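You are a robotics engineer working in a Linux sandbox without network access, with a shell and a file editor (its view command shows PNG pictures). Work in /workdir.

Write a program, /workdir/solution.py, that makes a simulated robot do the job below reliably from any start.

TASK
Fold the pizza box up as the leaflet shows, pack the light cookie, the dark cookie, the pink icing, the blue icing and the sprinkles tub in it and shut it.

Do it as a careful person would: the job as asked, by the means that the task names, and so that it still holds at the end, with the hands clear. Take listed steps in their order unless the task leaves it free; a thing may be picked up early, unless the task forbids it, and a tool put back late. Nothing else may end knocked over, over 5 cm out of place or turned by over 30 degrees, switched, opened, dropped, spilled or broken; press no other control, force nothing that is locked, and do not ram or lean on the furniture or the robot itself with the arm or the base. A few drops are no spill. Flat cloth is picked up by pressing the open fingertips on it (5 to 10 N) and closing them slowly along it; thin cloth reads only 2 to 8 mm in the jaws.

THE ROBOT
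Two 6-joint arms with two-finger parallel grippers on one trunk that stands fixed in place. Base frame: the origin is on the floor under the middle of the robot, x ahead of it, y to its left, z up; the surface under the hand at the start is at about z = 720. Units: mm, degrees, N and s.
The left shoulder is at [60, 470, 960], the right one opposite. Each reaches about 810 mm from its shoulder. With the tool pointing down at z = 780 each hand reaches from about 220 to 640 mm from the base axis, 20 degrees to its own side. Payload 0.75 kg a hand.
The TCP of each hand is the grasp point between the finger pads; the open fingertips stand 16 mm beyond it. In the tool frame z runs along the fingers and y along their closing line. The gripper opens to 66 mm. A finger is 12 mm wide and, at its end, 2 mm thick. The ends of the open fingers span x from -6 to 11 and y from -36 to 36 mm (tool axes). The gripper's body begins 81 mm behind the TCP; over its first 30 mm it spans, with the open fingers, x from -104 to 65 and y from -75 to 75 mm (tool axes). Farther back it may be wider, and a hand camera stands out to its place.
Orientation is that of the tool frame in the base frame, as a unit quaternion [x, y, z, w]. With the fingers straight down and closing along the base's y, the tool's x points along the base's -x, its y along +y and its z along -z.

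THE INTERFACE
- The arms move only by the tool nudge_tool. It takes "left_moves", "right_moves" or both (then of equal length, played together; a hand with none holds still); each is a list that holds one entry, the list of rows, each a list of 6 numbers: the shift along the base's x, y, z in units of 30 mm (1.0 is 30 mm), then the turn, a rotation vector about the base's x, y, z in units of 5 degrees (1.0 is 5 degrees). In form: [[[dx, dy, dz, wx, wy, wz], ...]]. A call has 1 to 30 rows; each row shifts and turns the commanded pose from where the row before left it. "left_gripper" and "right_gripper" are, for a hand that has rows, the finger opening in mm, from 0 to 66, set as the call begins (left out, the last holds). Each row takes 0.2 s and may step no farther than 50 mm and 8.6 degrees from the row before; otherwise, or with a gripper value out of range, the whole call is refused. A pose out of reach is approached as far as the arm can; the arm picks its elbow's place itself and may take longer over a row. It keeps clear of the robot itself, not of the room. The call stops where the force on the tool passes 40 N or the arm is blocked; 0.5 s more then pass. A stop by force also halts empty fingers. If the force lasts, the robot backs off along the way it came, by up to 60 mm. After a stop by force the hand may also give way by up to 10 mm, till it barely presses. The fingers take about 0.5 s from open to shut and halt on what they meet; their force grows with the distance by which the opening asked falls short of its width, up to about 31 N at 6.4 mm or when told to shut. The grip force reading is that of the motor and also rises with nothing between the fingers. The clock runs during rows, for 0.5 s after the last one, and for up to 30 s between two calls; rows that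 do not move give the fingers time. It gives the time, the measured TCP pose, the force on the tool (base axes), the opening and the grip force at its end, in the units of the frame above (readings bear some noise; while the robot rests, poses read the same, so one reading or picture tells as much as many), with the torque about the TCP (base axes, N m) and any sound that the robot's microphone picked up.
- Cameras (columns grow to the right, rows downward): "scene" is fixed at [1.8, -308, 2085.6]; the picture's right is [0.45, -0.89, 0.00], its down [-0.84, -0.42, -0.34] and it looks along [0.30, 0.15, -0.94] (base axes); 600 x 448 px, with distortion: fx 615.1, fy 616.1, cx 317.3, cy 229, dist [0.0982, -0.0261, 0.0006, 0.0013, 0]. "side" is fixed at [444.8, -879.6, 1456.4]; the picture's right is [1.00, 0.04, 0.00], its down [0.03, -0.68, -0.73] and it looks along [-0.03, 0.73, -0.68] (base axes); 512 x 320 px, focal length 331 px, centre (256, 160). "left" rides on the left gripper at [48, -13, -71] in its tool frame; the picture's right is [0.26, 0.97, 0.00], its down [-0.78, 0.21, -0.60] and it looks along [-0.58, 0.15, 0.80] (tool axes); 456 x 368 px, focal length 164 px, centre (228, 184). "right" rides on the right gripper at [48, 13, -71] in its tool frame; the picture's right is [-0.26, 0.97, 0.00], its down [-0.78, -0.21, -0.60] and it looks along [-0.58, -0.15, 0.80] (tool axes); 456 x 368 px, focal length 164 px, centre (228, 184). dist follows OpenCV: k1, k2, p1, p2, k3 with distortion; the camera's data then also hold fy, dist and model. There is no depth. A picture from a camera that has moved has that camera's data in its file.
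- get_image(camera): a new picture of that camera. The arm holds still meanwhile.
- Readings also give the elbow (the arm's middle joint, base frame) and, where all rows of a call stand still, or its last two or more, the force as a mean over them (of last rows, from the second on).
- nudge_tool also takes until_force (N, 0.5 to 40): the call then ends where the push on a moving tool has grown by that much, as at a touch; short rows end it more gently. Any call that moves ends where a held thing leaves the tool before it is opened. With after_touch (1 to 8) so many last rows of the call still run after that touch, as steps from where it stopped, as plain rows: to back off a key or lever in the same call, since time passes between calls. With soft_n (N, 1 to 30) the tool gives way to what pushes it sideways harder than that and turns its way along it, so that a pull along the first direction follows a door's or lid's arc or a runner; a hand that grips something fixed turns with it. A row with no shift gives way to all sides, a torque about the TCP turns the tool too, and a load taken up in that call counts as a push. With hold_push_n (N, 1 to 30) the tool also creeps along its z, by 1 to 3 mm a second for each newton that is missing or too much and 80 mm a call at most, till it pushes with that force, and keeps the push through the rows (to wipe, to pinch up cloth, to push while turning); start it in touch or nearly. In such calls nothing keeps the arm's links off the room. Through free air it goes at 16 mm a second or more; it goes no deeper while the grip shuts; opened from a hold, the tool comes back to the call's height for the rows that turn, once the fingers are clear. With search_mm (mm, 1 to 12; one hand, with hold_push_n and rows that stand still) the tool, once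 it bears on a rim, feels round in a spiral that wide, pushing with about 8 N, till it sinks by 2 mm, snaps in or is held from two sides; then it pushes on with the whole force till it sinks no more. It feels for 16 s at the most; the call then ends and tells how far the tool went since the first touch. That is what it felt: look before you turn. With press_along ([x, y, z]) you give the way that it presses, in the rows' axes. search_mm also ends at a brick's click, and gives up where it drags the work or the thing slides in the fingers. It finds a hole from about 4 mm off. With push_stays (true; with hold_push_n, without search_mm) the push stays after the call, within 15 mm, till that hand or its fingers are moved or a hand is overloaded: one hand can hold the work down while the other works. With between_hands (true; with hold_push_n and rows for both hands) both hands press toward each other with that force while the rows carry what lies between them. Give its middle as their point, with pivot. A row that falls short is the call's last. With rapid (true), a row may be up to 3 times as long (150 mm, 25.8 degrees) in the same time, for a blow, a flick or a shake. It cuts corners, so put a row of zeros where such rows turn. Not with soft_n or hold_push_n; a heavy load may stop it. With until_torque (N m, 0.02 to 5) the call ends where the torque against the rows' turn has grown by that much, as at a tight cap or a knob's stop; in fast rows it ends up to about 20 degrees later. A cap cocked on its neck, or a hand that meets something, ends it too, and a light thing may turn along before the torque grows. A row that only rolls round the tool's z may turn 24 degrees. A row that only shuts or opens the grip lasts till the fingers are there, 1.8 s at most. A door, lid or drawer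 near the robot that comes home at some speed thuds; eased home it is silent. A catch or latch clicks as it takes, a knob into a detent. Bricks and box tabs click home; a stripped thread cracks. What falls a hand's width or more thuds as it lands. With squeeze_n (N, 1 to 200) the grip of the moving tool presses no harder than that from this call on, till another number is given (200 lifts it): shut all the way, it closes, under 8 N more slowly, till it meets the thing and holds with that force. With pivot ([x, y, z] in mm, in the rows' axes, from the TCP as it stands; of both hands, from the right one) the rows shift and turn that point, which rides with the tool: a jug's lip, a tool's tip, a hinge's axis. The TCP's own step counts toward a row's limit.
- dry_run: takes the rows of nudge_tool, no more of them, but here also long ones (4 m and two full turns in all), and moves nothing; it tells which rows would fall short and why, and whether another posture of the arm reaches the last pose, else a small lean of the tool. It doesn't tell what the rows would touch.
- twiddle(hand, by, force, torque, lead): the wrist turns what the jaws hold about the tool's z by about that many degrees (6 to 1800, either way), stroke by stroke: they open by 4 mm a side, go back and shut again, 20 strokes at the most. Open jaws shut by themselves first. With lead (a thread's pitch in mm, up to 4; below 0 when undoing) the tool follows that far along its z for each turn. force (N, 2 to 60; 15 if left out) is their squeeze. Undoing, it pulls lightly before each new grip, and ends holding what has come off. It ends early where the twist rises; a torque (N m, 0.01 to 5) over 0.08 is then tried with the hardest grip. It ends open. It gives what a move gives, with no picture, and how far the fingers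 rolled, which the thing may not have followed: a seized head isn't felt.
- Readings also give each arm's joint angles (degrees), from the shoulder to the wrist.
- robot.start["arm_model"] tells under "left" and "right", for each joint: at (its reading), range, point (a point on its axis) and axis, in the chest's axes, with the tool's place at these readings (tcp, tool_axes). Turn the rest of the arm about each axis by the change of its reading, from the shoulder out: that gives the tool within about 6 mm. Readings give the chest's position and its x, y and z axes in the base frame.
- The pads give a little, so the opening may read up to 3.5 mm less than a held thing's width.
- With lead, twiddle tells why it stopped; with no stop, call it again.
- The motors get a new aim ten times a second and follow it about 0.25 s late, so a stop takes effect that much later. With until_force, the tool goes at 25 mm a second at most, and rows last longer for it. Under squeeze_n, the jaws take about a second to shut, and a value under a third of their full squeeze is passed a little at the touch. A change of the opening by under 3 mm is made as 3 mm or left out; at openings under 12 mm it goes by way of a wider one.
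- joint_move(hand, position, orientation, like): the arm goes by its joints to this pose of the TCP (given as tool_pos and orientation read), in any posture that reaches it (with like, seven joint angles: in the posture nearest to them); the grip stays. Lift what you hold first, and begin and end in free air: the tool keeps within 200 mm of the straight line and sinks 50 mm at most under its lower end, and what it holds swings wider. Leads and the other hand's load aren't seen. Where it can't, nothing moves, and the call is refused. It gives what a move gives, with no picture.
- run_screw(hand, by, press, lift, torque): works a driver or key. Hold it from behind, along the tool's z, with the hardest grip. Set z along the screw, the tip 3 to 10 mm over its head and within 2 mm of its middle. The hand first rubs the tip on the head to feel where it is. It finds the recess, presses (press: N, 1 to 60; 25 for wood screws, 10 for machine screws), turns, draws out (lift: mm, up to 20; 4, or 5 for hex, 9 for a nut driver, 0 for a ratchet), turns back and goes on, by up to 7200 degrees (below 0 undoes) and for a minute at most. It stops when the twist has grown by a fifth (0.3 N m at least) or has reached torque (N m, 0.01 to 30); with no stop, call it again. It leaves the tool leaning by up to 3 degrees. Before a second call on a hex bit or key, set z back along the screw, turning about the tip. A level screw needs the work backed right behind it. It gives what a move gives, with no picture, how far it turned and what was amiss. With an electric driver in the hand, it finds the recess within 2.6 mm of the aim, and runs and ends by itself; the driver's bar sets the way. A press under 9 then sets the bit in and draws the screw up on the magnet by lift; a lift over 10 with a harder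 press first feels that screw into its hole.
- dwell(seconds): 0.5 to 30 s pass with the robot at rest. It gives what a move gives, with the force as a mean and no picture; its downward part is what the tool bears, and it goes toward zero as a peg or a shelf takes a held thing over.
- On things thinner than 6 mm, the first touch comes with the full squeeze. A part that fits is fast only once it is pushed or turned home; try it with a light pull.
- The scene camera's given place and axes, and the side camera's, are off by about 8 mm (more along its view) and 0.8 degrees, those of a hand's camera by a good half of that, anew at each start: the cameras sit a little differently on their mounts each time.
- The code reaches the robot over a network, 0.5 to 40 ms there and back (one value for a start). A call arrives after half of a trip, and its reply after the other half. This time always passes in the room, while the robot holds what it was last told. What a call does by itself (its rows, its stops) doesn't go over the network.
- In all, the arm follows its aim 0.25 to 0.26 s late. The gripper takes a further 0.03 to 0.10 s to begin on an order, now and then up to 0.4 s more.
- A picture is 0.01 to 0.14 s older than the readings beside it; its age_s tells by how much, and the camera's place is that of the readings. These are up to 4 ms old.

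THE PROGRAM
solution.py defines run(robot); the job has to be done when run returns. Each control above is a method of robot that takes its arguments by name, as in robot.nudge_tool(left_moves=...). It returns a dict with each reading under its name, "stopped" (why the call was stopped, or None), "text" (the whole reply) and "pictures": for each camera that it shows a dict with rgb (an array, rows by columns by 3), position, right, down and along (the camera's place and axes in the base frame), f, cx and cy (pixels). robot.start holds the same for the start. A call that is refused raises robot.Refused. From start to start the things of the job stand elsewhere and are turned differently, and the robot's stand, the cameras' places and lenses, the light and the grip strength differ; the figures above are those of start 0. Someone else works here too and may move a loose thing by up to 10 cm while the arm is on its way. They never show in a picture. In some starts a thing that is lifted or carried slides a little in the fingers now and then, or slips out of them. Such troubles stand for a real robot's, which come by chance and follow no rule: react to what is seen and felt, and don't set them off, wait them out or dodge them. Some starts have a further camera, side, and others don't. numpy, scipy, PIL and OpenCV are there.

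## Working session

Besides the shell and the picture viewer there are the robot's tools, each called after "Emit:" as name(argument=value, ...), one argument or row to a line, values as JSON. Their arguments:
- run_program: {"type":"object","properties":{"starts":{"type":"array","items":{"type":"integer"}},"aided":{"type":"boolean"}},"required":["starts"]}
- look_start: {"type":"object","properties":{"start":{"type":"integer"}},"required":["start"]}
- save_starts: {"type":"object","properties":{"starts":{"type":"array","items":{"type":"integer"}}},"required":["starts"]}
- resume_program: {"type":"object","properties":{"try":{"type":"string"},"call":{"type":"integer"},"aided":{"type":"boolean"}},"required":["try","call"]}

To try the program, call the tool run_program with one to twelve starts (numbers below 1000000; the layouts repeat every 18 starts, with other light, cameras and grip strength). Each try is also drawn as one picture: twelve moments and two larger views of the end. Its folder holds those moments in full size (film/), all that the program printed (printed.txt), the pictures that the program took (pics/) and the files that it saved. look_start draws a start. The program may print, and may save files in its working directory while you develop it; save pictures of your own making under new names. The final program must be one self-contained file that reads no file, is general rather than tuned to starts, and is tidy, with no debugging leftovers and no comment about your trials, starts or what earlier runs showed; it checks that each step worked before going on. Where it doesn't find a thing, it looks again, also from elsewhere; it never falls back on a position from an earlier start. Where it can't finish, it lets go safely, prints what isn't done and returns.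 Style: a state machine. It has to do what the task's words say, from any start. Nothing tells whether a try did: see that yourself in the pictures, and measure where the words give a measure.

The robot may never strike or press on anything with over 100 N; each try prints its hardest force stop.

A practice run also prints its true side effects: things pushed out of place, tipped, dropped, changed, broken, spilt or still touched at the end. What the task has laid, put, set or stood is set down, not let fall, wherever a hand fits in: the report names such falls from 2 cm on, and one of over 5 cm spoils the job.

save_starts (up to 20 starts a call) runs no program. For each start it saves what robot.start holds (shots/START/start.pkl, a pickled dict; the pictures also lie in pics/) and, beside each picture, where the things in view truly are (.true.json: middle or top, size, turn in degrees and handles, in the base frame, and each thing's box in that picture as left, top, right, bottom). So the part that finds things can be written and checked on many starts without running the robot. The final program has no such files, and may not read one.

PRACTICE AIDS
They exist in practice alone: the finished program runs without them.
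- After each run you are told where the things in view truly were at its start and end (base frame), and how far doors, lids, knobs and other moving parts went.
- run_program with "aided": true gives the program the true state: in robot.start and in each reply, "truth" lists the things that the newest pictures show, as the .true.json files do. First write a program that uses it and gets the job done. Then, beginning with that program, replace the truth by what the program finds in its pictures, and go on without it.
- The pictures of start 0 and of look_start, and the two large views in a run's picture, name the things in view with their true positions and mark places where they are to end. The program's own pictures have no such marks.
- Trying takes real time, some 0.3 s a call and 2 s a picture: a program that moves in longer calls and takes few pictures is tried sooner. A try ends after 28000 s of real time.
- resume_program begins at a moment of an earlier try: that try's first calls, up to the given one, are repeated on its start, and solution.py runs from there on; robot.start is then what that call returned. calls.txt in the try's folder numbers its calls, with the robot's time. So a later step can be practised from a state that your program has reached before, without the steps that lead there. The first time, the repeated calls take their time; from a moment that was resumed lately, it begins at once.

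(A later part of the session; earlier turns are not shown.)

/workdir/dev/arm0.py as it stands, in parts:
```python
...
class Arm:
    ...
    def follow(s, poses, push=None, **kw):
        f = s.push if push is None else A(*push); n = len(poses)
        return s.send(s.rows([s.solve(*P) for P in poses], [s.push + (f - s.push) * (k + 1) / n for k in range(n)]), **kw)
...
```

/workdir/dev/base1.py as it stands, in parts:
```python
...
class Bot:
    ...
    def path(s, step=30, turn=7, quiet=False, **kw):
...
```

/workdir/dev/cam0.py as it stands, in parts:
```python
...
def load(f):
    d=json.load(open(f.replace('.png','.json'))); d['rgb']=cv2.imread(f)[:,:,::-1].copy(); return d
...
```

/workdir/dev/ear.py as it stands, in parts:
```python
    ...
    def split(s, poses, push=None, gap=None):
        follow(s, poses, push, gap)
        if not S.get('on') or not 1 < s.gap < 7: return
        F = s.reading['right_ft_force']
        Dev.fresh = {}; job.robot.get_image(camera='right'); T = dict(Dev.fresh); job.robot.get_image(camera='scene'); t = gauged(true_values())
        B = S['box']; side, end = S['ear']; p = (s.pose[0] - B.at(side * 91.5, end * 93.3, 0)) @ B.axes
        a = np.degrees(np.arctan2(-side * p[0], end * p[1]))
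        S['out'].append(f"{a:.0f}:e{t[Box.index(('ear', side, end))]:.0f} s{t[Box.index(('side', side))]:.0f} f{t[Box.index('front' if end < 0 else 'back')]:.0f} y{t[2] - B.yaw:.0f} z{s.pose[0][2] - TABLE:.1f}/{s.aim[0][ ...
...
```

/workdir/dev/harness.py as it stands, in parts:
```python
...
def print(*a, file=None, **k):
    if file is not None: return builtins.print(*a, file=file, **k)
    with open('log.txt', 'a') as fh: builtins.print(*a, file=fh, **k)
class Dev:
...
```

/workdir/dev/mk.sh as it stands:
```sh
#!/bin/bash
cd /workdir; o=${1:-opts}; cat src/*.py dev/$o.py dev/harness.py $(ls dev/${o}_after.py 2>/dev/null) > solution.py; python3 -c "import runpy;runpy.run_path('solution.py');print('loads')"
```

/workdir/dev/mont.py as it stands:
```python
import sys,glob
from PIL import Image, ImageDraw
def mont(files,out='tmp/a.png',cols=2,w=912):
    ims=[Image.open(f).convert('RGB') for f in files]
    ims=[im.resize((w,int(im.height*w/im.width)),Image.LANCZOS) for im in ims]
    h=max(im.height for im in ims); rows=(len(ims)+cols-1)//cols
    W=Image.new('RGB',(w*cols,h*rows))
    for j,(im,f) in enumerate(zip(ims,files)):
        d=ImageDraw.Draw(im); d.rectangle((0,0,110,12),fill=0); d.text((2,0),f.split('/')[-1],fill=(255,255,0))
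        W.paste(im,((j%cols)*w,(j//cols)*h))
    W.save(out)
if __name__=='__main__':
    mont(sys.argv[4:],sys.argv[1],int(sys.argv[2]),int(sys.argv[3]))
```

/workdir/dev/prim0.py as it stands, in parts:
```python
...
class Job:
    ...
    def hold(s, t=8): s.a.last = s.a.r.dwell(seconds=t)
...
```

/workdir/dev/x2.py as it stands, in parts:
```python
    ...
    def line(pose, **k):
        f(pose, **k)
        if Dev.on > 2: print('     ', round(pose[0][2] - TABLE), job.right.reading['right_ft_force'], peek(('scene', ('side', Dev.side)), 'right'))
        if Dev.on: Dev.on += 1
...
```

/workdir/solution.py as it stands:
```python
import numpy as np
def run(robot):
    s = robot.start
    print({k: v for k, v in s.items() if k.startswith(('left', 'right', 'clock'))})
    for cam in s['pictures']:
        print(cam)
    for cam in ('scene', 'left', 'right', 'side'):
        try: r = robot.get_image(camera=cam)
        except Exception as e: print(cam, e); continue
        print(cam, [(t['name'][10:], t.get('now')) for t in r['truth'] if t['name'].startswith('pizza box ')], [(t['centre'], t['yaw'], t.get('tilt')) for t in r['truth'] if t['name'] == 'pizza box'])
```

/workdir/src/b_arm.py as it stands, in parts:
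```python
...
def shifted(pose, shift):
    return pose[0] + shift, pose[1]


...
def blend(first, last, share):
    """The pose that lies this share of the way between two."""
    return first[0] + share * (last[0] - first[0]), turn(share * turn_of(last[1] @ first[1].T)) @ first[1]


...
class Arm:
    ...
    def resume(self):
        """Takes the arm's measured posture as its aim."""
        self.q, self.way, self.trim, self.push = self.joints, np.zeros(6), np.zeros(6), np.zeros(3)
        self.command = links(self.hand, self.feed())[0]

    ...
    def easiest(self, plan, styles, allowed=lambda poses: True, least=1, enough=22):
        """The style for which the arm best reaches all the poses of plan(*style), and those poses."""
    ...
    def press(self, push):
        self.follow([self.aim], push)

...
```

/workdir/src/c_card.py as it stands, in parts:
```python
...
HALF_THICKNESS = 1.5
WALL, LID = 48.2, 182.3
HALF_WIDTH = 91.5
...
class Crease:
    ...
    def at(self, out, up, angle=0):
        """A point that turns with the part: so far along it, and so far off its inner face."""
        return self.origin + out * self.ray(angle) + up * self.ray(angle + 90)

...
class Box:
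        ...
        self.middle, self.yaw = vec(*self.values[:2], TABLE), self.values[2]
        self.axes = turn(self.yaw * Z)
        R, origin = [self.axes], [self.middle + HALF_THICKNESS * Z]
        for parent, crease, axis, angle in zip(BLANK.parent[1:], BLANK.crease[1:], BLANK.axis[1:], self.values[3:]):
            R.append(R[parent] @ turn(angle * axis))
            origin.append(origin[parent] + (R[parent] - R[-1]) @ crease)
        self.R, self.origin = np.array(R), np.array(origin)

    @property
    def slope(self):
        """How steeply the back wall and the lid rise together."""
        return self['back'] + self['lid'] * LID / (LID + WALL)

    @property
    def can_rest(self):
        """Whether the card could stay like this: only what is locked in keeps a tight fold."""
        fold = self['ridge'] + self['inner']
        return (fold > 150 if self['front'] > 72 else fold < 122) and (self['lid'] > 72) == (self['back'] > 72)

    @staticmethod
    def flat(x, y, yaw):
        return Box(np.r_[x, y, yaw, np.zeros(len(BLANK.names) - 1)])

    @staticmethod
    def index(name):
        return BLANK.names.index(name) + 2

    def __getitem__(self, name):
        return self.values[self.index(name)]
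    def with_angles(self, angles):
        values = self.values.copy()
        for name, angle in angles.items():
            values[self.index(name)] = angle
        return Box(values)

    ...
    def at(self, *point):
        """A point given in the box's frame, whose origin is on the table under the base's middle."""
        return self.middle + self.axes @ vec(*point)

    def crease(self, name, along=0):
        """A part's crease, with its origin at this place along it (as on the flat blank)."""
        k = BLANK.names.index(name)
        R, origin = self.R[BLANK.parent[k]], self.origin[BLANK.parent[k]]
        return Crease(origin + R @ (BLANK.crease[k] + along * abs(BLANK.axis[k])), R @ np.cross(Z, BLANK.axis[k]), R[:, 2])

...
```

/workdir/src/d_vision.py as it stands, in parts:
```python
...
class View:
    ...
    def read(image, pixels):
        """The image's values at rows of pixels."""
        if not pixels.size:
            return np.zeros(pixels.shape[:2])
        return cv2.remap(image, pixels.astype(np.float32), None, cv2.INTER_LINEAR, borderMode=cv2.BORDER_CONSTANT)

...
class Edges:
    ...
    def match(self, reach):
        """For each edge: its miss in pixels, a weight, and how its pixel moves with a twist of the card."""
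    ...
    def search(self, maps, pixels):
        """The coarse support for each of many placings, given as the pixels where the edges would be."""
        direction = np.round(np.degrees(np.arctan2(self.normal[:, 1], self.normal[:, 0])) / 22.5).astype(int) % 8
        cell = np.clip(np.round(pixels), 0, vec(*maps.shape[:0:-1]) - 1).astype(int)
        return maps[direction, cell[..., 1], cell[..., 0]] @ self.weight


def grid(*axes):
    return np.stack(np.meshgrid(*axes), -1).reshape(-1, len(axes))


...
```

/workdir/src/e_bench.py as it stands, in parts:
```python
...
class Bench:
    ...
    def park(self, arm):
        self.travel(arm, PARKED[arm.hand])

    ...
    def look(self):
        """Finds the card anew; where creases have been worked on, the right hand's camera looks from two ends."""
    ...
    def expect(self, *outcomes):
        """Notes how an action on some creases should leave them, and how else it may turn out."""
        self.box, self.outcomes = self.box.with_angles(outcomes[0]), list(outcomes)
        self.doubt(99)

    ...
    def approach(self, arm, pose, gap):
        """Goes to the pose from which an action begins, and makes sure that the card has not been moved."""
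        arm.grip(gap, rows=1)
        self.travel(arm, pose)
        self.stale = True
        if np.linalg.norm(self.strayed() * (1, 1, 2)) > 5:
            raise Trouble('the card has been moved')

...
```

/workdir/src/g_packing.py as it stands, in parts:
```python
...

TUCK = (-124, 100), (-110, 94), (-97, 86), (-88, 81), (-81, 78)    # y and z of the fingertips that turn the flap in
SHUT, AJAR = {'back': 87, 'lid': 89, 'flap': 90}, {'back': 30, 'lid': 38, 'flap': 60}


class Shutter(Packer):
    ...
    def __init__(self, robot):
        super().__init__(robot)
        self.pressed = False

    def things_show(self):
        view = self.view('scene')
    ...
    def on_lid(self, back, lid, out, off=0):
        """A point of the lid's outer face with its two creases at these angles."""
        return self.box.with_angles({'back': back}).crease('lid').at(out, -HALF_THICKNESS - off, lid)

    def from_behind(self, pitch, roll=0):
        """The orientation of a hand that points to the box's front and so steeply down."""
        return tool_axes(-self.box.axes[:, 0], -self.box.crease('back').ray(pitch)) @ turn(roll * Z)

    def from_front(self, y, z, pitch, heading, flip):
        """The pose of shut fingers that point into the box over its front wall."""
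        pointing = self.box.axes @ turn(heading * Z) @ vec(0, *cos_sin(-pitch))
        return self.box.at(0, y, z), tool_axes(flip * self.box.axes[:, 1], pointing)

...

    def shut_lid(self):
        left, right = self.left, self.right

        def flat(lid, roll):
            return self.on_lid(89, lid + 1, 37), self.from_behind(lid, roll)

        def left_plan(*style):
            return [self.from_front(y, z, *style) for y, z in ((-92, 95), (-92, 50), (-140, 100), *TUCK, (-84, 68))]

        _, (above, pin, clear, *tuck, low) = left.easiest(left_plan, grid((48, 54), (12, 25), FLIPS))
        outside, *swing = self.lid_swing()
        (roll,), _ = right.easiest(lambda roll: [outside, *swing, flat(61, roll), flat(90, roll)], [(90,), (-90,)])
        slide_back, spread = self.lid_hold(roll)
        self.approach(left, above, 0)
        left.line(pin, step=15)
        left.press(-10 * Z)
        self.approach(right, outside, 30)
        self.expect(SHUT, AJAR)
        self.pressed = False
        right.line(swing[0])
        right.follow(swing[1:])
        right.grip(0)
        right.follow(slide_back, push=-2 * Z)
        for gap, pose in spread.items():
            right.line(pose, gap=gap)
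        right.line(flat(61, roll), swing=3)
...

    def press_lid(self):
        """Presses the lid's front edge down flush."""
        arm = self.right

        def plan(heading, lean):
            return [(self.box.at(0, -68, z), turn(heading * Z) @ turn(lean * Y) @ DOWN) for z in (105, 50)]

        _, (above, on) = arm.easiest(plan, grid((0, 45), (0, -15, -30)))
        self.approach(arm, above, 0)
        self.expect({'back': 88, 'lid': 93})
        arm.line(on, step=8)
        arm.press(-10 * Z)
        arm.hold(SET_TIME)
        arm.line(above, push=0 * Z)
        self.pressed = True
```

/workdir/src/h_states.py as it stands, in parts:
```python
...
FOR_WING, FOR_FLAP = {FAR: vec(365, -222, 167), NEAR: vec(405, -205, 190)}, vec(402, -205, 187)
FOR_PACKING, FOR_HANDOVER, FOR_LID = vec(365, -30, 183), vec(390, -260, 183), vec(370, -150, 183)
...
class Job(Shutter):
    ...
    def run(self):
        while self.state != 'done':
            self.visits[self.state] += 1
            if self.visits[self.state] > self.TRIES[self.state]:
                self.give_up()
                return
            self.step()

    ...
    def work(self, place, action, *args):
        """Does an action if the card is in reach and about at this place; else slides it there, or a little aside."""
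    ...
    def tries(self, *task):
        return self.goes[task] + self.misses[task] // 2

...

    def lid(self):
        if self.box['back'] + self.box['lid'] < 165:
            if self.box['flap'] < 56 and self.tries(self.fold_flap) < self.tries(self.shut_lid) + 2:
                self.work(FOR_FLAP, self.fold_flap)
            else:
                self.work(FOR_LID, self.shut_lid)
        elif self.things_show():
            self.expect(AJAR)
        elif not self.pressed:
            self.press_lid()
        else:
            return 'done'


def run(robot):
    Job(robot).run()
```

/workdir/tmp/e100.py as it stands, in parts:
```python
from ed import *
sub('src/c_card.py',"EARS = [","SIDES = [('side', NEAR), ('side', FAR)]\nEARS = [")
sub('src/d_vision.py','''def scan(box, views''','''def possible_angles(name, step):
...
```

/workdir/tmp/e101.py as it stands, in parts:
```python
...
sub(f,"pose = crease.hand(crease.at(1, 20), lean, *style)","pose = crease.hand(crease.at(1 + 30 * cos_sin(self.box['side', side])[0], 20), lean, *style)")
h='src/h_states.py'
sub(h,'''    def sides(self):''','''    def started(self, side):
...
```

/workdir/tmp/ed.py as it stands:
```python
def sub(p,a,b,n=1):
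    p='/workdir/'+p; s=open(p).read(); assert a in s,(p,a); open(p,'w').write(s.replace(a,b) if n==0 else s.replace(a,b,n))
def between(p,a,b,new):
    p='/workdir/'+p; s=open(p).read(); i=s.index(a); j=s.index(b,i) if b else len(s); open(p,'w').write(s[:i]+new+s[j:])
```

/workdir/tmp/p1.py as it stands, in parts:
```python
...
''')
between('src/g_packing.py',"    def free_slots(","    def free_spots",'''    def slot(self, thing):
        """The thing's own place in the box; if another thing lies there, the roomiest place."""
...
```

```bash
cd /workdir && python3 dev/mont.py tmp/a.png 2 800 runs/113*/pics/884_left.png runs/113*/pics/885_right.png runs/113*/pics/886_side.png runs/112*/pics/879_left.png
```

```text
(no output)
```

View /workdir/tmp/a.png

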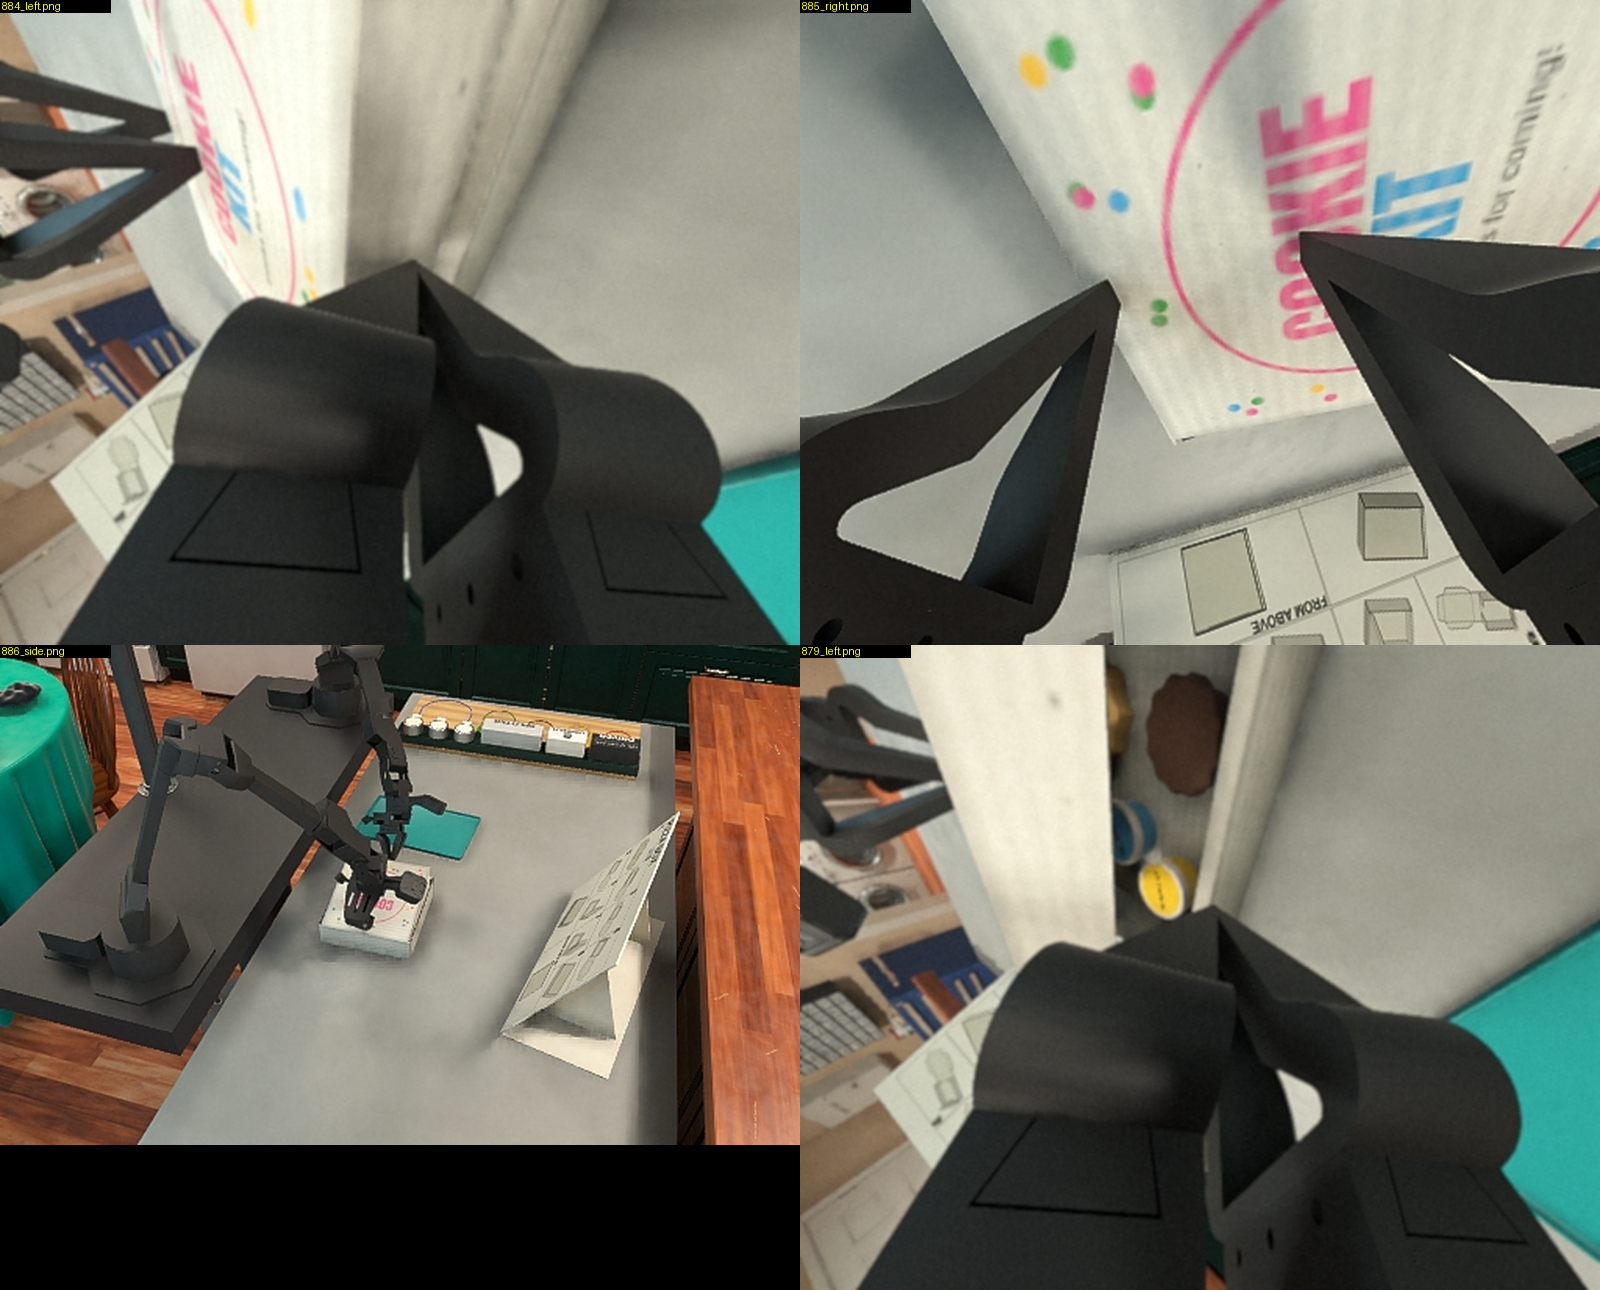

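```bash
cd /workdir && python3 - <<'E'
import glob,re
for f in sorted(glob.glob('runs/*/log.txt')):
    if int(f[5:8])<84: continue
    L=open(f).read().split('\n')
    for i,l in enumerate(L):
        if l.endswith('shut_lid'):
            S=L[i+1:i+34]; ls=[x for x in S if re.match(r'\S+ l \[',x)]
            mv=[x for x in S if 'moved [' in x]
            if len(ls)>9:
                def p(x): return re.search(r'l (\[.*?\]) e (\[.*?\])',x).group(1)+''.join(re.findall(r' li=\d+| fl=\d+',x))
                print(f[5:-8],p(ls[7]),p(ls[8]),' | '.join(re.sub(r' in=\S+| fr=\S+| ri=\S+','',m.strip()) for m in mv[:2]))
E
```

```text
087_start17 [ -2 -82  78] [ -2 -86  66] moved [ 1 -3  0] err [-0.3  1.2 -0.1] ba=90(-1) li=90(+2) fl=90(-5) | moved [ 0 -1  0] err [-0.9  3.  -0.1] ba=90(-4) li=90(+4) fl=90(-29)
087_start20 [ -1 -82  77] [ -1 -85  65] moved [ 0 -2  0] err [ 0.1  1.  -0.2] ba=87(-0) li=94(-0) fl=86(-23) | moved [ 0 -1  0] err [-1.7 38.2 -0.1] ba=87(-12) li=94(+13) fl=86(-22)
087_start20 [  -1 -123  101] [ -1 -80  78] moved [  2 -38   0] err [-0.8 11.2 -0.3] ba=87(-12) li=94(+11) fl=86(-2) | moved [  1 -11   0] err [-0.1 -0.   0. ] ba=88(+1) li=94(-1) fl=86(-12)
087_start20 [ -1 -80  78] [ -1 -84  67] moved [  1 -11   0] err [-0.1 -0.   0. ] ba=88(+1) li=94(-1) fl=86(-12) | moved [0 0 0] err [-0.1  2.5 -0.2] ba=88(-3) li=94(+0) fl=86(-9)
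087_start21 [ -2 -83  77] [ -2 -85  66] moved [-1 -2  0] err [0.1 2.1 0.1] ba=90(+0) li=90(-1) fl=90(-0) | moved [ 0 -2  0] err [ -0.2  -3.1 -89.9] ba=90(+3) li=90(-3) fl=90(-34)
087_start22 [ -1 -81  77] [ -1 -86  65] moved [ 2 -1  0] err [-0.4  0.4  0.1] ba=88(-0) li=93(+0) fl=87(-19) | moved [1 0 0] err [-0.  -7.8  0.1] ba=88(+9) li=93(-9) fl=87(-24)
087_start24 [ -2 -83  77] [ -2 -86  65] moved [ 1  0 -1] err [-0.4  1.1  0.1] ba=87(+1) li=93(-1) fl=87(-24) | moved [ 0 -1  0] err [ 0.5 -6.7 -0. ] ba=87(+10) li=93(-10) fl=87(-24)
087_start25 [ -3 -81  78] [ -2 -86  64] moved [5 7 0] err [0.2 1.  0.2] ba=89(+1) li=93(-1) fl=87(+13) | moved [ 0 -1  0] err [-0.5  1.9  0.3] ba=89(-2) li=93(-1) fl=87(-31)
087_start26 [ -2 -79  76] [ -2 -84  65] moved [ 2 -3  0] err [-0.2  1.1 -0.1] ba=88(+0) li=93(-0) fl=87(+2) | moved [ 0 -1  0] err [ -1.4  -9.9 -89.9] ba=88(+14) li=93(-13) fl=87(-28)
087_start27 [ -5 -83  77] [ -4 -87  63] moved [3 7 0] err [ 0.6  0.9 -0.1] ba=89(+1) li=93(-1) fl=87(-14) | moved [ 0 -1  0] err [-0.6  1.9  0.2] ba=89(-2) li=93(-1) fl=87(-31)
087_start28 [ -1 -82  78] [ -1 -84  67] moved [ 2 -1  0] err [ 0.7  1.5 -0.1] ba=89(-1) li=91(+1) fl=89(-5) | moved [-1 -1  0] err [ 0.8 -6.1 -0. ] ba=89(+8) li=91(-8) fl=89(-25)
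087_start30 [ -3 -83  78] [ -3 -86  67] moved [ 1 -1  0] err [ 0.3  0.5 -0. ] ba=90(+0) li=90(-0) fl=90(-16) | moved [ 0 -1  0] err [ 0.1  1.4 -0.1] ba=90(-1) li=90(+4) fl=90(-21)
087_start32 [ -3 -84  75] [ -3 -87  64] moved [ 1 14  0] err [ 0.8  1.3 -0.1] ba=87(+0) li=94(-0) fl=86(+9) | moved [-1 -1  0] err [-0.1  1.8 -0. ] ba=87(-1) li=94(-1) fl=86(-31)
087_start35 [ -2 -83  77] [ -2 -86  65] moved [ 2 -2  1] err [-0.5  0.7 -0.1] ba=88(-0) li=92(-0) fl=88(+2) | moved [ 1 -1  0] err [-0.4 -7.7 -0.1] ba=88(+9) li=92(-10) fl=88(-10) wN=88(-5)
100_start127 [ -1 -82  78] [ -1 -85  66] moved [ 2 12  0] err [-0.   0.1  0.2] ba=88(+1) li=95(-4) fl=85(+12) | moved [ 0 -1  0] err [-0.4  0.3  0.2] ba=88(+2) li=95(-5) fl=85(+12)
100_start128 [ -2 -83  76] [ -2 -86  65] moved [ 0 -3  0] err [ 0.9  1.4 -0.3] ba=90(-1) li=90(+1) fl=90(-30) | moved [-1 -2  0] err [0.7 1.3 0. ] ba=90(-1) li=93(+1) fl=88(-29)
100_start129 [ -8 -91  67] [ -4 -89  63] moved [-1  4 -1] err [ 0.5 -0.2 -0.2] ba=87(+0) li=92(-0) fl=87(+11) | moved [-1  0  0] err [ 0.6 -0.2  0. ] ba=88(+0) li=95(-0) fl=85(+14)
100_start130 [ -3 -84  77] [ -2 -87  65] moved [2 8 0] err [ 0.  -0.4  0.3] ba=89(+0) li=93(-0) fl=87(+11) | moved [0 0 0] err [ 0.  -0.1  0.2] ba=89(+1) li=93(-1) fl=87(+12)
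100_start131 [ -2 -83  77] [ -2 -85  66] moved [ 1 -2  0] err [-0.1  0.5  0.4] ba=87(+1) li=93(-1) fl=87(+15) | moved [ 0 -1 -1] err [0.  0.2 0.5] ba=88(+2) li=95(-1) fl=85(+17)
100_start132 [ -2 -83  78] [ -2 -85  68] moved [1 1 0] err [0.4 0.2 0. ] ba=87(+1) li=93(-1) fl=87(+13) | moved [-1 -1  0] err [ 0.4 -0.   0.4] ba=88(+0) li=95(-1) fl=85(+14)
100_start133 [ -4 -83  77] [ -5 -87  65] moved [ 6 12 -1] err [-0.4  0.8 -0.1] ba=87(+1) li=92(-0) fl=87(+11) | moved [ 0 -1  0] err [-0.6  1.1  0. ] ba=88(-0) li=95(+0) fl=85(+16)
100_start134 [ -3 -83  76] [ -2 -86  65] moved [3 6 1] err [-0.3  1.5 -0.1] ba=89(+0) li=93(-0) fl=87(+15) | moved [ 0 -1  0] err [-0.4  1.4  0. ] ba=89(-0) li=93(+0) fl=87(+17)
100_start135 [ -3 -82  78] [ -3 -85  66] moved [0 3 0] err [0.  1.1 0.2] ba=88(-1) li=93(+0) fl=87(-5) | moved [ 0 -2  0] err [0.1 0.8 0.1] ba=88(-0) li=95(+0)
100_start136 [ -1 -82  79] [ -2 -85  67] moved [ 1 -1 -1] err [0.5 0.7 0. ] ba=90(-0) li=90(+0) fl=90(+11) | moved [-1 -1  0] err [0.6 0.5 0. ] ba=90(+0) li=92(-0) fl=88(+14)
100_start142 [  0 -82  76] [  0 -86  65] moved [2 0 0] err [ 0.4  0.4 -0.1] ba=90(+0) li=90(-0) fl=90(+11) | moved [-1 -1  0] err [ 0.2  0.3 -0.1] ba=90(+1) li=92(-1) fl=88(+14)
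101_start126 [ -3 -83  78] [ -1 -86  65] moved [4 6 0] err [ 0.4 -9.4  0.1] ba=87(+11) li=93(-11) fl=86(-20) | moved [-1  9  0] err [-0.5  0.5  0.1] ba=88(+2) li=95(-5) fl=85(-19)
101_start137 [ -2 -82  78] [ -2 -86  66] moved [ 1 -4  0] err [-0.4  0.5 -0.3] ba=90(+1) li=90(-1) fl=90(+13) | moved [ 0 -1  0] err [-0.9  1.7 -0.2] ba=90(+0) li=92(-3) fl=88(+15)
101_start138 [ -1 -83  77] [  0 -85  66] moved [ 0 -2  1] err [-0.   0.7 -0.3] ba=90(-0) li=90(+0) fl=90(+11) | moved [-1 -1  0] err [-0.   0.9  0. ] ba=90(+0) li=92(-0) fl=88(+14)
101_start139 [ -2 -80  78] [ -1 -84  67] moved [-1 -1 -1] err [1.2 0.8 0.2] ba=88(-0) li=93(+0) fl=87(-19) | moved [-1 -1  0] err [1.  0.8 0.4] ba=88(-0) li=95(+0) fl=85(-19)
101_start140 [  0 -83  76] [ -1 -86  65] moved [0 0 0] err [-0.3  0.4  0.4] ba=88(+2) li=93(-3) fl=87(-14) | moved [ 0 -1  0] err [-0.9  0.4  0.5] ba=88(+1) li=95(-4) fl=85(-14)
101_start141 [ -1 -84  77] [ -2 -87  63] moved [ 2 15  0] err [ 0.4  0.5 -0.2] ba=88(+0) li=95(-0) fl=85(+12) | moved [-1 -1  0] err [0.6 0.4 0.1] ba=88(+3) li=95(-2) fl=85(+12)
101_start143 [ -3 -82  79] [ -1 -85  65] moved [2 2 0] err [-0.6 -0.1  0.1] ba=90(+0) li=90(-2) fl=90(+14) | moved [0 0 0] err [-0.2  0.1  0.2] ba=90(+0) li=92(-3) fl=88(+16)
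101_start144 [ -1 -82  77] [ -1 -86  66] moved [ 2 -3  0] err [-0.3 -0.4 -0.1] ba=87(+1) li=93(-1) fl=87(+17) | moved [-1  0  0] err [ 0.1  0.4 -0. ] ba=88(+1) li=95(-1) fl=85(+18)
101_start146 [ -1 -82  76] [ -1 -85  65] moved [ 1 -2  0] err [ 0.6  0.7 -0.1] ba=90(-1) li=91(+1) fl=90(-30) | moved [-1 -1  0] err [ 0.4  1.1 -0.1] ba=90(-0) li=92(+0) fl=88(-29)
101_start149 [ -4 -83  76] [ -3 -86  66] moved [ 2 -3  0] err [0.1 0.6 0.1] ba=87(+1) li=93(-0) fl=87(+18) | moved [-1 -1  0] err [-0.4  0.3  0.5] ba=88(+1) li=95(-3) fl=85(+18)
101_start152 [ -1 -82  77] [ -1 -84  66] moved [ 2 -4  0] err [ 0.4  0.3 -0. ] ba=88(+0) li=93(-1) fl=87(+13) | moved [-2 -2  0] err [ 0.4 -0.3  0.1] ba=88(+2) li=95(-2) fl=85(+14)
101_start160 [ -2 -82  77] [ -2 -85  66] moved [ 1 -2  0] err [ 0.2  1.5 -0.1] ba=90(-1) li=90(+1) fl=90(-18) | moved [ 0 -1  0] err [ 0.6  1.6 -0. ] ba=90(-0) li=92(-2) fl=88(-15)
111_start206 [ -2 -82  76] li=74 fl=101 [ -1 -86  64] li=78 fl=96 moved [ 2 -3  0] err [-0.1  1.2 -0.1] ba=90(+0) li=90(-0) fl=90(-15) | moved [ 0 -1  0] err [-0.7  1.8  0.1] ba=90(+0) li=92(-0) fl=88(-12)
```

```bash
cd /workdir && cat > dev/o6.py <<'E'


USE_TRUTH, EXTRA, STOP_AT = False, False, None
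FROM = ('111_start206', 884)
LOUD = 'move_box fold_flap shut_lid press_lid'.split()
PEEK = ('scene', 'back', 'lid', 'flap')
VERBOSE = {'shut_lid': PEEK}
def MAIN(job):
    self = job; arm = job.right
    for a in (job.left, job.right): a.resume()
    job.look()
    print(job.box.values, ((job.box.crease('flap').at(41, 0, job.box['flap']) - job.box.middle) @ job.box.axes))
    slope = 180 - self.box['back'] - self.box['lid']
    def plan(roll):
        poses = [(self.on_lid(back, 180 - slope - back, 40), self.from_behind(90 - slope, roll)) for back in np.linspace(self.box['back'], 50, 10)]
        return [shifted(poses[0], 50 * Z), *poses, shifted(poses[-1], 90 * Z + 60 * self.box.axes[:, 1])]
    _, (above, on, *drag, away) = arm.easiest(plan, [(90,), (-90,)])
    self.approach(arm, above, 60)
    Dev.verbose = PEEK
    arm.line(on, step=12)
    arm.press(-8 * Z)
    for k in range(0, 9, 3): arm.follow(drag[k:k + 3])
    arm.line(blend(arm.aim, away, .2), push=0 * Z)
    arm.line(blend(arm.aim, away, .4), push=0 * Z)
    arm.line(away, push=0 * Z)
    Dev.verbose = None
    self.expect(AJAR, SHUT)
    job.look()
E
dev/mk.sh o6
```

```text
loads
```

Emit:
resume_program(
  try="110_start206",
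  call=878,
  aided=true,
)

```text
start 206: the program ran to its end; ended at 1530 s after 37 calls; force stops 0; side effects: none; picture: runs/114_start206/film.png
truly, at the start (base frame, mm): pizza box middle [401.0, -181.0, 721.0], turned 153.0 degrees; light cookie middle [286.0, 213.0, 732.0], turned -95.0 degrees; pizza box inside top [401.0, -183.0, 723.0], turned 153.0 degrees; dark cookie middle [292.0, 136.0, 732.0], turned -75.0 degrees; pink icing middle [373.0, 205.0, 735.0], turned -95.0 degrees; blue icing middle [376.0, 128.0, 735.0], turned -95.0 degrees; sprinkles tub middle [452.0, 160.0, 735.0], turned -95.0 degrees; teal party tray middle [365.0, 168.0, 725.0], turned -95.0 degrees; pizza box right side middle [298.0, -129.0, 721.0], turned to 0.0 degrees (shut 90.0, open 0.0); pizza box right front ear middle [354.0, -20.0, 721.0], turned to -0.0 degrees (shut 90.0, open 0.0); pizza box front wall middle [456.0, -74.0, 721.0], turned to -0.0 degrees (shut 90.0, open 0.0); pizza box wall top middle [469.0, -49.0, 721.0], turned to -0.0 degrees (shut 90.0, open 0.0); pizza box right back ear middle [244.0, -236.0, 721.0], turned to 0.0 degrees (shut 90.0, open 0.0); pizza box inner wall middle [481.0, -25.0, 721.0], turned to 0.0 degrees (shut 90.0, open 0.0); pizza box back wall middle [347.0, -289.0, 721.0], turned to -0.0 degrees (shut 90.0, open 0.0); pizza box left side middle [505.0, -234.0, 721.0], turned to 0.0 degrees (shut 90.0, open 0.0)
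truly, at the end (base frame, mm): pizza box middle [370.0, -178.0, 721.0], turned 179.0 degrees; light cookie middle [333.0, -210.0, 731.0], turned -42.0 degrees; pizza box inside top [370.0, -180.0, 723.0], turned 179.0 degrees; dark cookie middle [336.0, -130.0, 731.0], turned -37.0 degrees; pink icing middle [417.0, -229.0, 734.0], turned -173.0 degrees; blue icing middle [398.0, -177.0, 734.0], turned -146.0 degrees; sprinkles tub middle [423.0, -129.0, 734.0], turned -161.0 degrees; teal party tray middle [368.0, 165.0, 725.0], turned -95.0 degrees; lighting board middle [535.0, 665.0, 767.0], turned -180.0 degrees
truly, parts that move: pizza box right side turns from 90 (shut) to 0 (open) degrees: 0 at the start, 0 to 90.9 on the way, 90.9 at the end; pizza box right front ear turns from 90 (shut) to 0 (open) degrees: -0 at the start, -0 to -0 on the way, -0 at the end; pizza box front wall turns from 90 (shut) to 0 (open) degrees: -0 at the start, -0 to 90.5 on the way, 89.5 at the end; pizza box wall top turns from 90 (shut) to 0 (open) degrees: -0 at the start, -0 to 81.6 on the way, 81.6 at the end; pizza box right back ear turns from 90 (shut) to 0 (open) degrees: 0 at the start, 0 to 0 on the way, 0 at the end; pizza box inner wall turns from 90 (shut) to 0 (open) degrees: 0 at the start, 0 to 97.6 on the way, 97.5 at the end; pizza box back wall turns from 90 (shut) to 0 (open) degrees: -0 at the start, -0 to 90.6 on the way, 86.2 at the end; pizza box left side turns from 90 (shut) to 0 (open) degrees: 0 at the start, 0 to 91 on the way, 91 at the end
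```

```bash
cd /workdir; cat runs/114*/log.txt
```

```text
restored 111_start206 1366.8 lid
   moved [ 2  1 -3] err [ 0.2  0.1 -0.2] ba=86(+5) li=81(-3) fl=51(+3)
[ 373.8 -148.6  179.1   89.8   84.5   95.9   90.7   77.8   54.2   90.2   90.    90.3   89.9   88.9   90.    92.    88.2] [   0.  -112.9   58.1]
1514s#897 r [ 0 56 60] e [ 0 -1  1] F [-3 -2  7] g  60.0 0.3 ba=86 li=82 fl=51 d[0 0 0] t0 z721.0
1514s#899 r [ 0 56 58] e [ 0 -1 -1] F [-2 -2  8] g  59.4 0.1 ba=87 li=85 fl=51 d[0 0 0] t0 z721.0
1516s#901 r [ 2 68 58] e [2 0 0] F [-12 -10  -3] g  59.7 0.0 ba=87 li=85 fl=51 d[-1 -9  0] t0 z721.0
1517s#903 r [ 0 75 58] e [ 0 -4  4] F [-11 -12   0] g  59.2 0.0 ba=86 li=84 fl=51 d[ -2 -12   1] t0 z721.0
1518s#905 r [ 0 77 58] e [  0 -12  10] F [ -5 -12  25] g  58.0 0.1 ba=87 li=86 fl=51 d[ -1 -12   0] t1 z723.0
1519s#907 r [  1 102  65] e [ 1  2 -1] F [-10  -8  -9] g  60.0 0.0 ba=86 li=82 fl=51 d[ -3 -26   1] t0 z721.0
1520s#909 r [  0 121  94] e [ 0  1 -1] F [-12  -8  -7] g  60.0 0.1 ba=86 li=82 fl=51 d[ -3 -26   1] t0 z721.0
1522s#911 r [ -1 149 138] e [-1  1  0] F [  2   0 -11] g  60.0 0.0 ba=86 li=82 fl=51 d[ -3 -26   1] t0 z721.0
   moved [ -3 -26   1] err [  0.6 -12.6 -90.2] ba=86(+12) li=82(+0) fl=51(+4)
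1530s#921 end lid cpu 29
```

```bash
cd /workdir && python3 - <<'E'
import sys; sys.path.insert(0,'tmp')
from ed import *
sub('src/c_card.py','''    @staticmethod
    def flat(x, y, yaw):''','''    @property
    def flap_edge(self):
        """The y and z of the free edge of the lid's flap, in the box's frame."""
        return ((self.crease('flap').at(FLAP, 0, self['flap']) - self.middle) @ self.axes)[1:]

    @staticmethod
    def flat(x, y, yaw):''')
sub('src/c_card.py','WALL, LID = 48.2, 182.3','WALL, LID, FLAP = 48.2, 182.3, 41')
sub('src/g_packing.py','''TUCK = (-124, 100), (-110, 94), (-97, 86), (-88, 81), (-81, 78)    # y and z of the fingertips that turn the flap in
SHUT, AJAR = {'back': 87, 'lid': 89, 'flap': 90}, {'back': 30, 'lid': 38, 'flap': 60}
''','''TUCK = (-124, 100), (-110, 94), (-97, 86), (-86, 80), (-77, 77), (-80, 67)    # y and z of the fingertips that turn the flap in
SHUT, AJAR = {'back': 87, 'lid': 89, 'flap': 90}, {'back': 30, 'lid': 38, 'flap': 60}
UNTUCKED = {'back': 86, 'lid': 82, 'flap': 51}
''')
sub('src/g_packing.py','''    def shut_lid(self):
        left, right = self.left, self.right
''','''    def shut_lid(self, deeper):
        """Swings the lid over and tucks its flap in, with the fingertips so much deeper than usual."""
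        left, right = self.left, self.right
''')
sub('src/g_packing.py','''            return [self.from_front(y, z, *style) for y, z in ((-92, 95), (-92, 50), (-140, 100), *TUCK, (-84, 68))]
''','''            return [self.from_front(y, z, *style) for y, z in ((-92, 95), (-92, 50), (-140, 100), *(TUCK + vec(deeper, 0)))]
''')
sub('src/g_packing.py','self.expect(SHUT, AJAR)','self.expect(SHUT, AJAR, UNTUCKED)')
sub('src/g_packing.py','''    def press_lid(self):''','''    def lift_lid(self):
        """Raises a lid that sticks with its flap outside, by the fingertips under the flap's edge."""
        edges = np.array([self.box.with_angles({'lid': lid}).flap_edge for lid in np.linspace(self.box['lid'], 46, 14)])
        tips = edges - edges[0] + (-102, edges[0, 1] - 20)
        way = edges[0] + (-35, 25), tips[0] + (-22, 8), *tips, tips[-1] + (-50, 10)
        arm = self.left
        _, (above, before, under, *rise, away) = arm.easiest(
            lambda *style: [self.from_front(y, z, *style) for y, z in way], grid((48, 54), (12, 25), FLIPS))
        self.approach(arm, above, 0)
        self.expect(AJAR, UNTUCKED)
        arm.line(before)
        arm.line(under, step=10)
        arm.follow(rise)
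        arm.hold(SET_TIME / 2)
        arm.line(away)
        self.park(arm)

    def press_lid(self):''')
between('src/h_states.py','    def lid(self):','def run(robot)','''    def lid(self):
        closure, (y, z) = self.box['back'] + self.box['lid'], self.box.flap_edge
        if closure < 150:
            if self.box['flap'] < 56 and self.tries(self.fold_flap) < self.shuttings + 2:
                self.work(FOR_FLAP, self.fold_flap)
            else:
                self.work(FOR_LID, self.shut_lid)
        elif self.things_show():
            self.expect(AJAR)
        elif y < -91 and z > 31:
            self.work(FOR_LID, self.lift_lid)
        elif not self.pressed or closure < 175:
            self.press_lid()
        else:
            return 'done'


''')
sub('src/g_packing.py','''    def shut_lid(self, deeper):
        """Swings the lid over and tucks its flap in, with the fingertips so much deeper than usual."""
        left, right = self.left, self.right
''','''    def shut_lid(self):
        """Swings the lid over and tucks its flap in; each further go reaches in by another depth."""
        left, right, deeper = self.left, self.right, (0, 4, 8, -4)[self.shuttings % 4]
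''')
sub('src/g_packing.py','''        self.pressed = False

    def things_show''','''        self.shuttings, self.pressed = 0, False

    def things_show''')
sub('src/g_packing.py','''        self.pressed = False
        right.line(swing[0])''','''        self.shuttings, self.pressed = self.shuttings + 1, False
        right.line(swing[0])''')
E
cat > dev/o6.py <<'E'


USE_TRUTH, EXTRA, STOP_AT = False, False, None
FROM = ('111_start206', 884)
LOUD = 'move_box fold_flap shut_lid press_lid lift_lid'.split()
PEEK = ('scene', 'back', 'lid', 'flap')
VERBOSE = {'shut_lid': PEEK, 'lift_lid': PEEK}
def MAIN(job):
    for a in (job.left, job.right): a.resume()
    job.expect(SHUT, AJAR, UNTUCKED); job.shuttings = 0
    job.goes[job.fold_flap,] = 1
    job.run()
E
dev/mk.sh o6
```

```text
loads
```

Emit:
resume_program(
  try="110_start206",
  call=878,
  aided=true,
)

```text
start 206: the program ran to its end; ended at 1880 s after 175 calls; force stops 0; side effects: none; picture: runs/115_start206/film.png
truly, at the start (base frame, mm): pizza box middle [401.0, -181.0, 721.0], turned 153.0 degrees; light cookie middle [286.0, 213.0, 732.0], turned -95.0 degrees; pizza box inside top [401.0, -183.0, 723.0], turned 153.0 degrees; dark cookie middle [292.0, 136.0, 732.0], turned -75.0 degrees; pink icing middle [373.0, 205.0, 735.0], turned -95.0 degrees; blue icing middle [376.0, 128.0, 735.0], turned -95.0 degrees; sprinkles tub middle [452.0, 160.0, 735.0], turned -95.0 degrees; teal party tray middle [365.0, 168.0, 725.0], turned -95.0 degrees; pizza box right side middle [298.0, -129.0, 721.0], turned to 0.0 degrees (shut 90.0, open 0.0); pizza box right front ear middle [354.0, -20.0, 721.0], turned to -0.0 degrees (shut 90.0, open 0.0); pizza box front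 wall middle [456.0, -74.0, 721.0], turned to -0.0 degrees (shut 90.0, open 0.0); pizza box wall top middle [469.0, -49.0, 721.0], turned to -0.0 degrees (shut 90.0, open 0.0); pizza box right back ear middle [244.0, -236.0, 721.0], turned to 0.0 degrees (shut 90.0, open 0.0); pizza box inner wall middle [481.0, -25.0, 721.0], turned to 0.0 degrees (shut 90.0, open 0.0); pizza box back wall middle [347.0, -289.0, 721.0], turned to -0.0 degrees (shut 90.0, open 0.0); pizza box left side middle [505.0, -234.0, 721.0], turned to 0.0 degrees (shut 90.0, open 0.0)
truly, at the end (base frame, mm): pizza box middle [333.0, -145.0, 721.0], turned -168.0 degrees; light cookie middle [304.0, -184.0, 731.0], turned -31.0 degrees; pizza box inside top [333.0, -147.0, 723.0], turned -168.0 degrees; dark cookie middle [291.0, -110.0, 731.0], turned -22.0 degrees; pink icing middle [391.0, -189.0, 734.0], turned -162.0 degrees; blue icing middle [363.0, -141.0, 734.0], turned -135.0 degrees; sprinkles tub middle [378.0, -92.0, 734.0], turned -150.0 degrees; teal party tray middle [368.0, 165.0, 725.0], turned -95.0 degrees; lighting board middle [535.0, 665.0, 767.0], turned -180.0 degrees; pizza box wall top middle [313.0, -54.0, 770.0], turned to 81.6 degrees (shut 90.0, open 0.0)
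truly, parts that move: pizza box right side turns from 90 (shut) to 0 (open) degrees: 0 at the start, 0 to 90.9 on the way, 90.9 at the end; pizza box right front ear turns from 90 (shut) to 0 (open) degrees: -0 at the start, -0 to -0 on the way, -0 at the end; pizza box front wall turns from 90 (shut) to 0 (open) degrees: -0 at the start, -0 to 89.5 on the way, 89.5 at the end; pizza box wall top turns from 90 (shut) to 0 (open) degrees: -0 at the start, -0 to 81.6 on the way, 81.6 at the end; pizza box right back ear turns from 90 (shut) to 0 (open) degrees: 0 at the start, 0 to 91.5 on the way, 89.9 at the end; pizza box inner wall turns from 90 (shut) to 0 (open) degrees: 0 at the start, 0 to 97.5 on the way, 97.5 at the end; pizza box back wall turns from 90 (shut) to 0 (open) degrees: -0 at the start, -0 to 86.2 on the way, 52.2 at the end; pizza box left side turns from 90 (shut) to 0 (open) degrees: 0 at the start, 0 to 91 on the way, 90.9 at the end
```

```bash
cd /workdir; cat runs/115*/log.txt
```

```text
restored 111_start206 1366.8 lid
   moved [ 2  1 -3] err [-0.4  3.   0.1] in=91(+5) ba=86(-2) li=81(+2) fl=51(+1)
1493s#893 lift_lid
1516s#895 l [  30 -479  267] e [ 0 -1  2] F [-2  1  0] g 0.0 0.0 20.9 ba=86? li=81? fl=51
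1520s#899 l [   0 -123   52] e [0 1 0] F [  7 -10   6] g  0.0 21.5 ba=86 li=81 fl=51
1521s#901 l [   1 -102   43] e [ 1  0 -1] F [ 6 -9  4] g  0.0 21.1 ba=49 li=81? fl=51? d[ 0 -3  0] t0 z721.0
1524s#903 l [ -1 -49 168] e [-1  1  0] F [ 12 -18  -1] g  0.0 22.0 ba=49? li=51 fl=53 d[ 0 -3  0] t0 z721.0
1530s#906 l [  -1 -100  178] e [-1  0  0] F [-11  17  -2] g  0.0 21.5 ba=49? li=51 fl=53 d[ 0 -3  0] t0 z721.0
   moved [ 0 -3  0] err [  9.5   5.5 -86.5] ba=49(+37) li=51(+36) fl=53(+3)
   moved [-10  -6  86] err [  6.5   0.2 -88.6] ba=53(+38) li=54(+36) fl=57(+2)
   moved [-7  0 89] err [  8.   -0.7 -90.1] ba=53(+36) li=54(+18) fl=58(+41)
   moved [-9  0 90] err [  7.6  -0.7 -90.2] ba=53(+10) li=54(+16) fl=59(+4)
1635s#954 move_box [ 370. -150.  183.]
lid: the right hand finds no wall to slide the box by
lid: the card is not to be seen as expected
   moved [-30  -5 110] err [  2.9  -1.5 -90. ] fr=90(+1) ri=82(-2) in=98(+11) ba=37(+60) li=53(+57) fl=58(+3) sN=91(-16) eNf=90(+6) eNb=90(+1) wN=89(-14) sF=91(-78) eFf=90(-0) eFb=91(+6) wF=89(-39)
lid: the card is not to be seen as expected
   moved [-17  16  85] err [ -0.6   2.5 -89.8] fr=90(+4) ri=82(-3) in=98(+14) ba=52(+46) li=54(+41) fl=58(-3) sN=91(-10) eNf=90(+6) eNb=90(-1) wN=89(-11) sF=91(-68) eFf=90(-6) eFb=89(+7) wF=89(-56)
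   moved [ 0 -3 90] err [ -0.    3.7 -89.7] fr=90(+4) in=98(+14) ba=58(+39) li=60(+12) fl=58(+30) sN=91(-9) eNf=90(+6) wN=89(-11) sF=91(-67) eFf=90(-6) eFb=89(+7) wF=89(-56)
   moved [ 0 -4 90] err [ -0.3   3.2 -89.5] fr=90(+5) in=98(+14) ba=52(+45) li=54(+39) fl=59(+3) sN=91(-9) eNf=90(+6) wN=89(-11) sF=91(-67) eFf=90(-6) eFb=89(+7) wF=89(-57)
   moved [ 0 -4 89] err [ -0.4   3.3 -89.8] fr=90(+5) in=98(+14) ba=52(+46) li=54(+39) fl=59(+1) sN=91(-9) eNf=90(+6) wN=89(-11) sF=91(-67) eFf=90(-6) eFb=89(+7) wF=89(-57)
   moved [ 0 -4 90] err [ -0.4   3.3 -89.6] fr=90(+5) in=98(+14) ba=52(+46) li=54(+42) fl=60(-5) sN=91(-9) eNf=90(+6) wN=89(-11) sF=91(-67) eFf=90(-6) eFb=89(+7) wF=89(-57)
   moved [ 0 -4 89] err [ -0.5   2.9 -90.2] fr=90(+5) in=98(+14) ba=52(+44) li=54(+39) fl=60(+4) sN=91(-9) eNf=90(+6) wN=89(-11) sF=91(-67) eFf=90(-6) eFb=89(+7) wF=89(-57)
Not done: lid
1876s#1059 end lid cpu 206
```

```bash
cd /workdir && cat tmp/lib2.py; grep -l "looks.pkl" tmp/*.py | head -20; python3 - <<'E'
import pickle,cv2,numpy as np
L=[]
with open('/workdir/runs/115_start206/looks.pkl','rb') as f:
    while True:
        try: L.append(pickle.load(f))
        except EOFError: break
print([(l['kind'],l['calls']) for l in L])
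l=[l for l in L if l['kind']=='look'][1]
ims=[cv2.imdecode(p['rgb'],1)[...,::-1] for c,p,j in l['views']]
cv2.imwrite('tmp/a.png',np.hstack([cv2.resize(i,(int(i.shape[1]*448/i.shape[0]),448)) for i in ims]))
E
```

```text
import sys, json, glob, pickle, time
def srcs(*names): return ''.join(open(f).read() for n in names for f in sorted(glob.glob(f'/workdir/src/{n}_*.py')))
def loadpic(f):
    import cv2
    d=json.load(open(f.replace('.png','.json'))); d['rgb']=cv2.imread(f)[:,:,::-1].copy(); return d
def records(run):
    out=[]
    with open(glob.glob(f'/workdir/runs/{run}*/looks.pkl')[0],'rb') as f:
        while True:
            try: out.append(pickle.load(f))
            except EOFError: return out
def mkviews(r, G):
    import cv2, numpy as np
    rig=G['Rig'].__new__(G['Rig']); rig.values=r['rig'].copy(); rig.nominal=r['nominal']
    return [G['View'](rig,c,{**p,'rgb':cv2.imdecode(p['rgb'],1)},j) for c,p,j in r['views']]
def short(n): return n[:2] if isinstance(n, str) else n[0][0] + 'NF'[n[1] < 0] + ('' if len(n) < 3 else 'bf'[n[2] < 0])
tmp/hang.py
tmp/lib2.py
tmp/s3.py
tmp/t24.py
tmp/t25.py
tmp/t41.py
tmp/t43.py
tmp/t55.py
[('look', 892), ('approach', 897), ('look', 918), ('look', 930), ('look', 942), ('look', 954), ('look', 976), ('look', 998), ('look', 1010), ('look', 1022), ('look', 1034), ('look', 1046), ('look', 1058)]
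```

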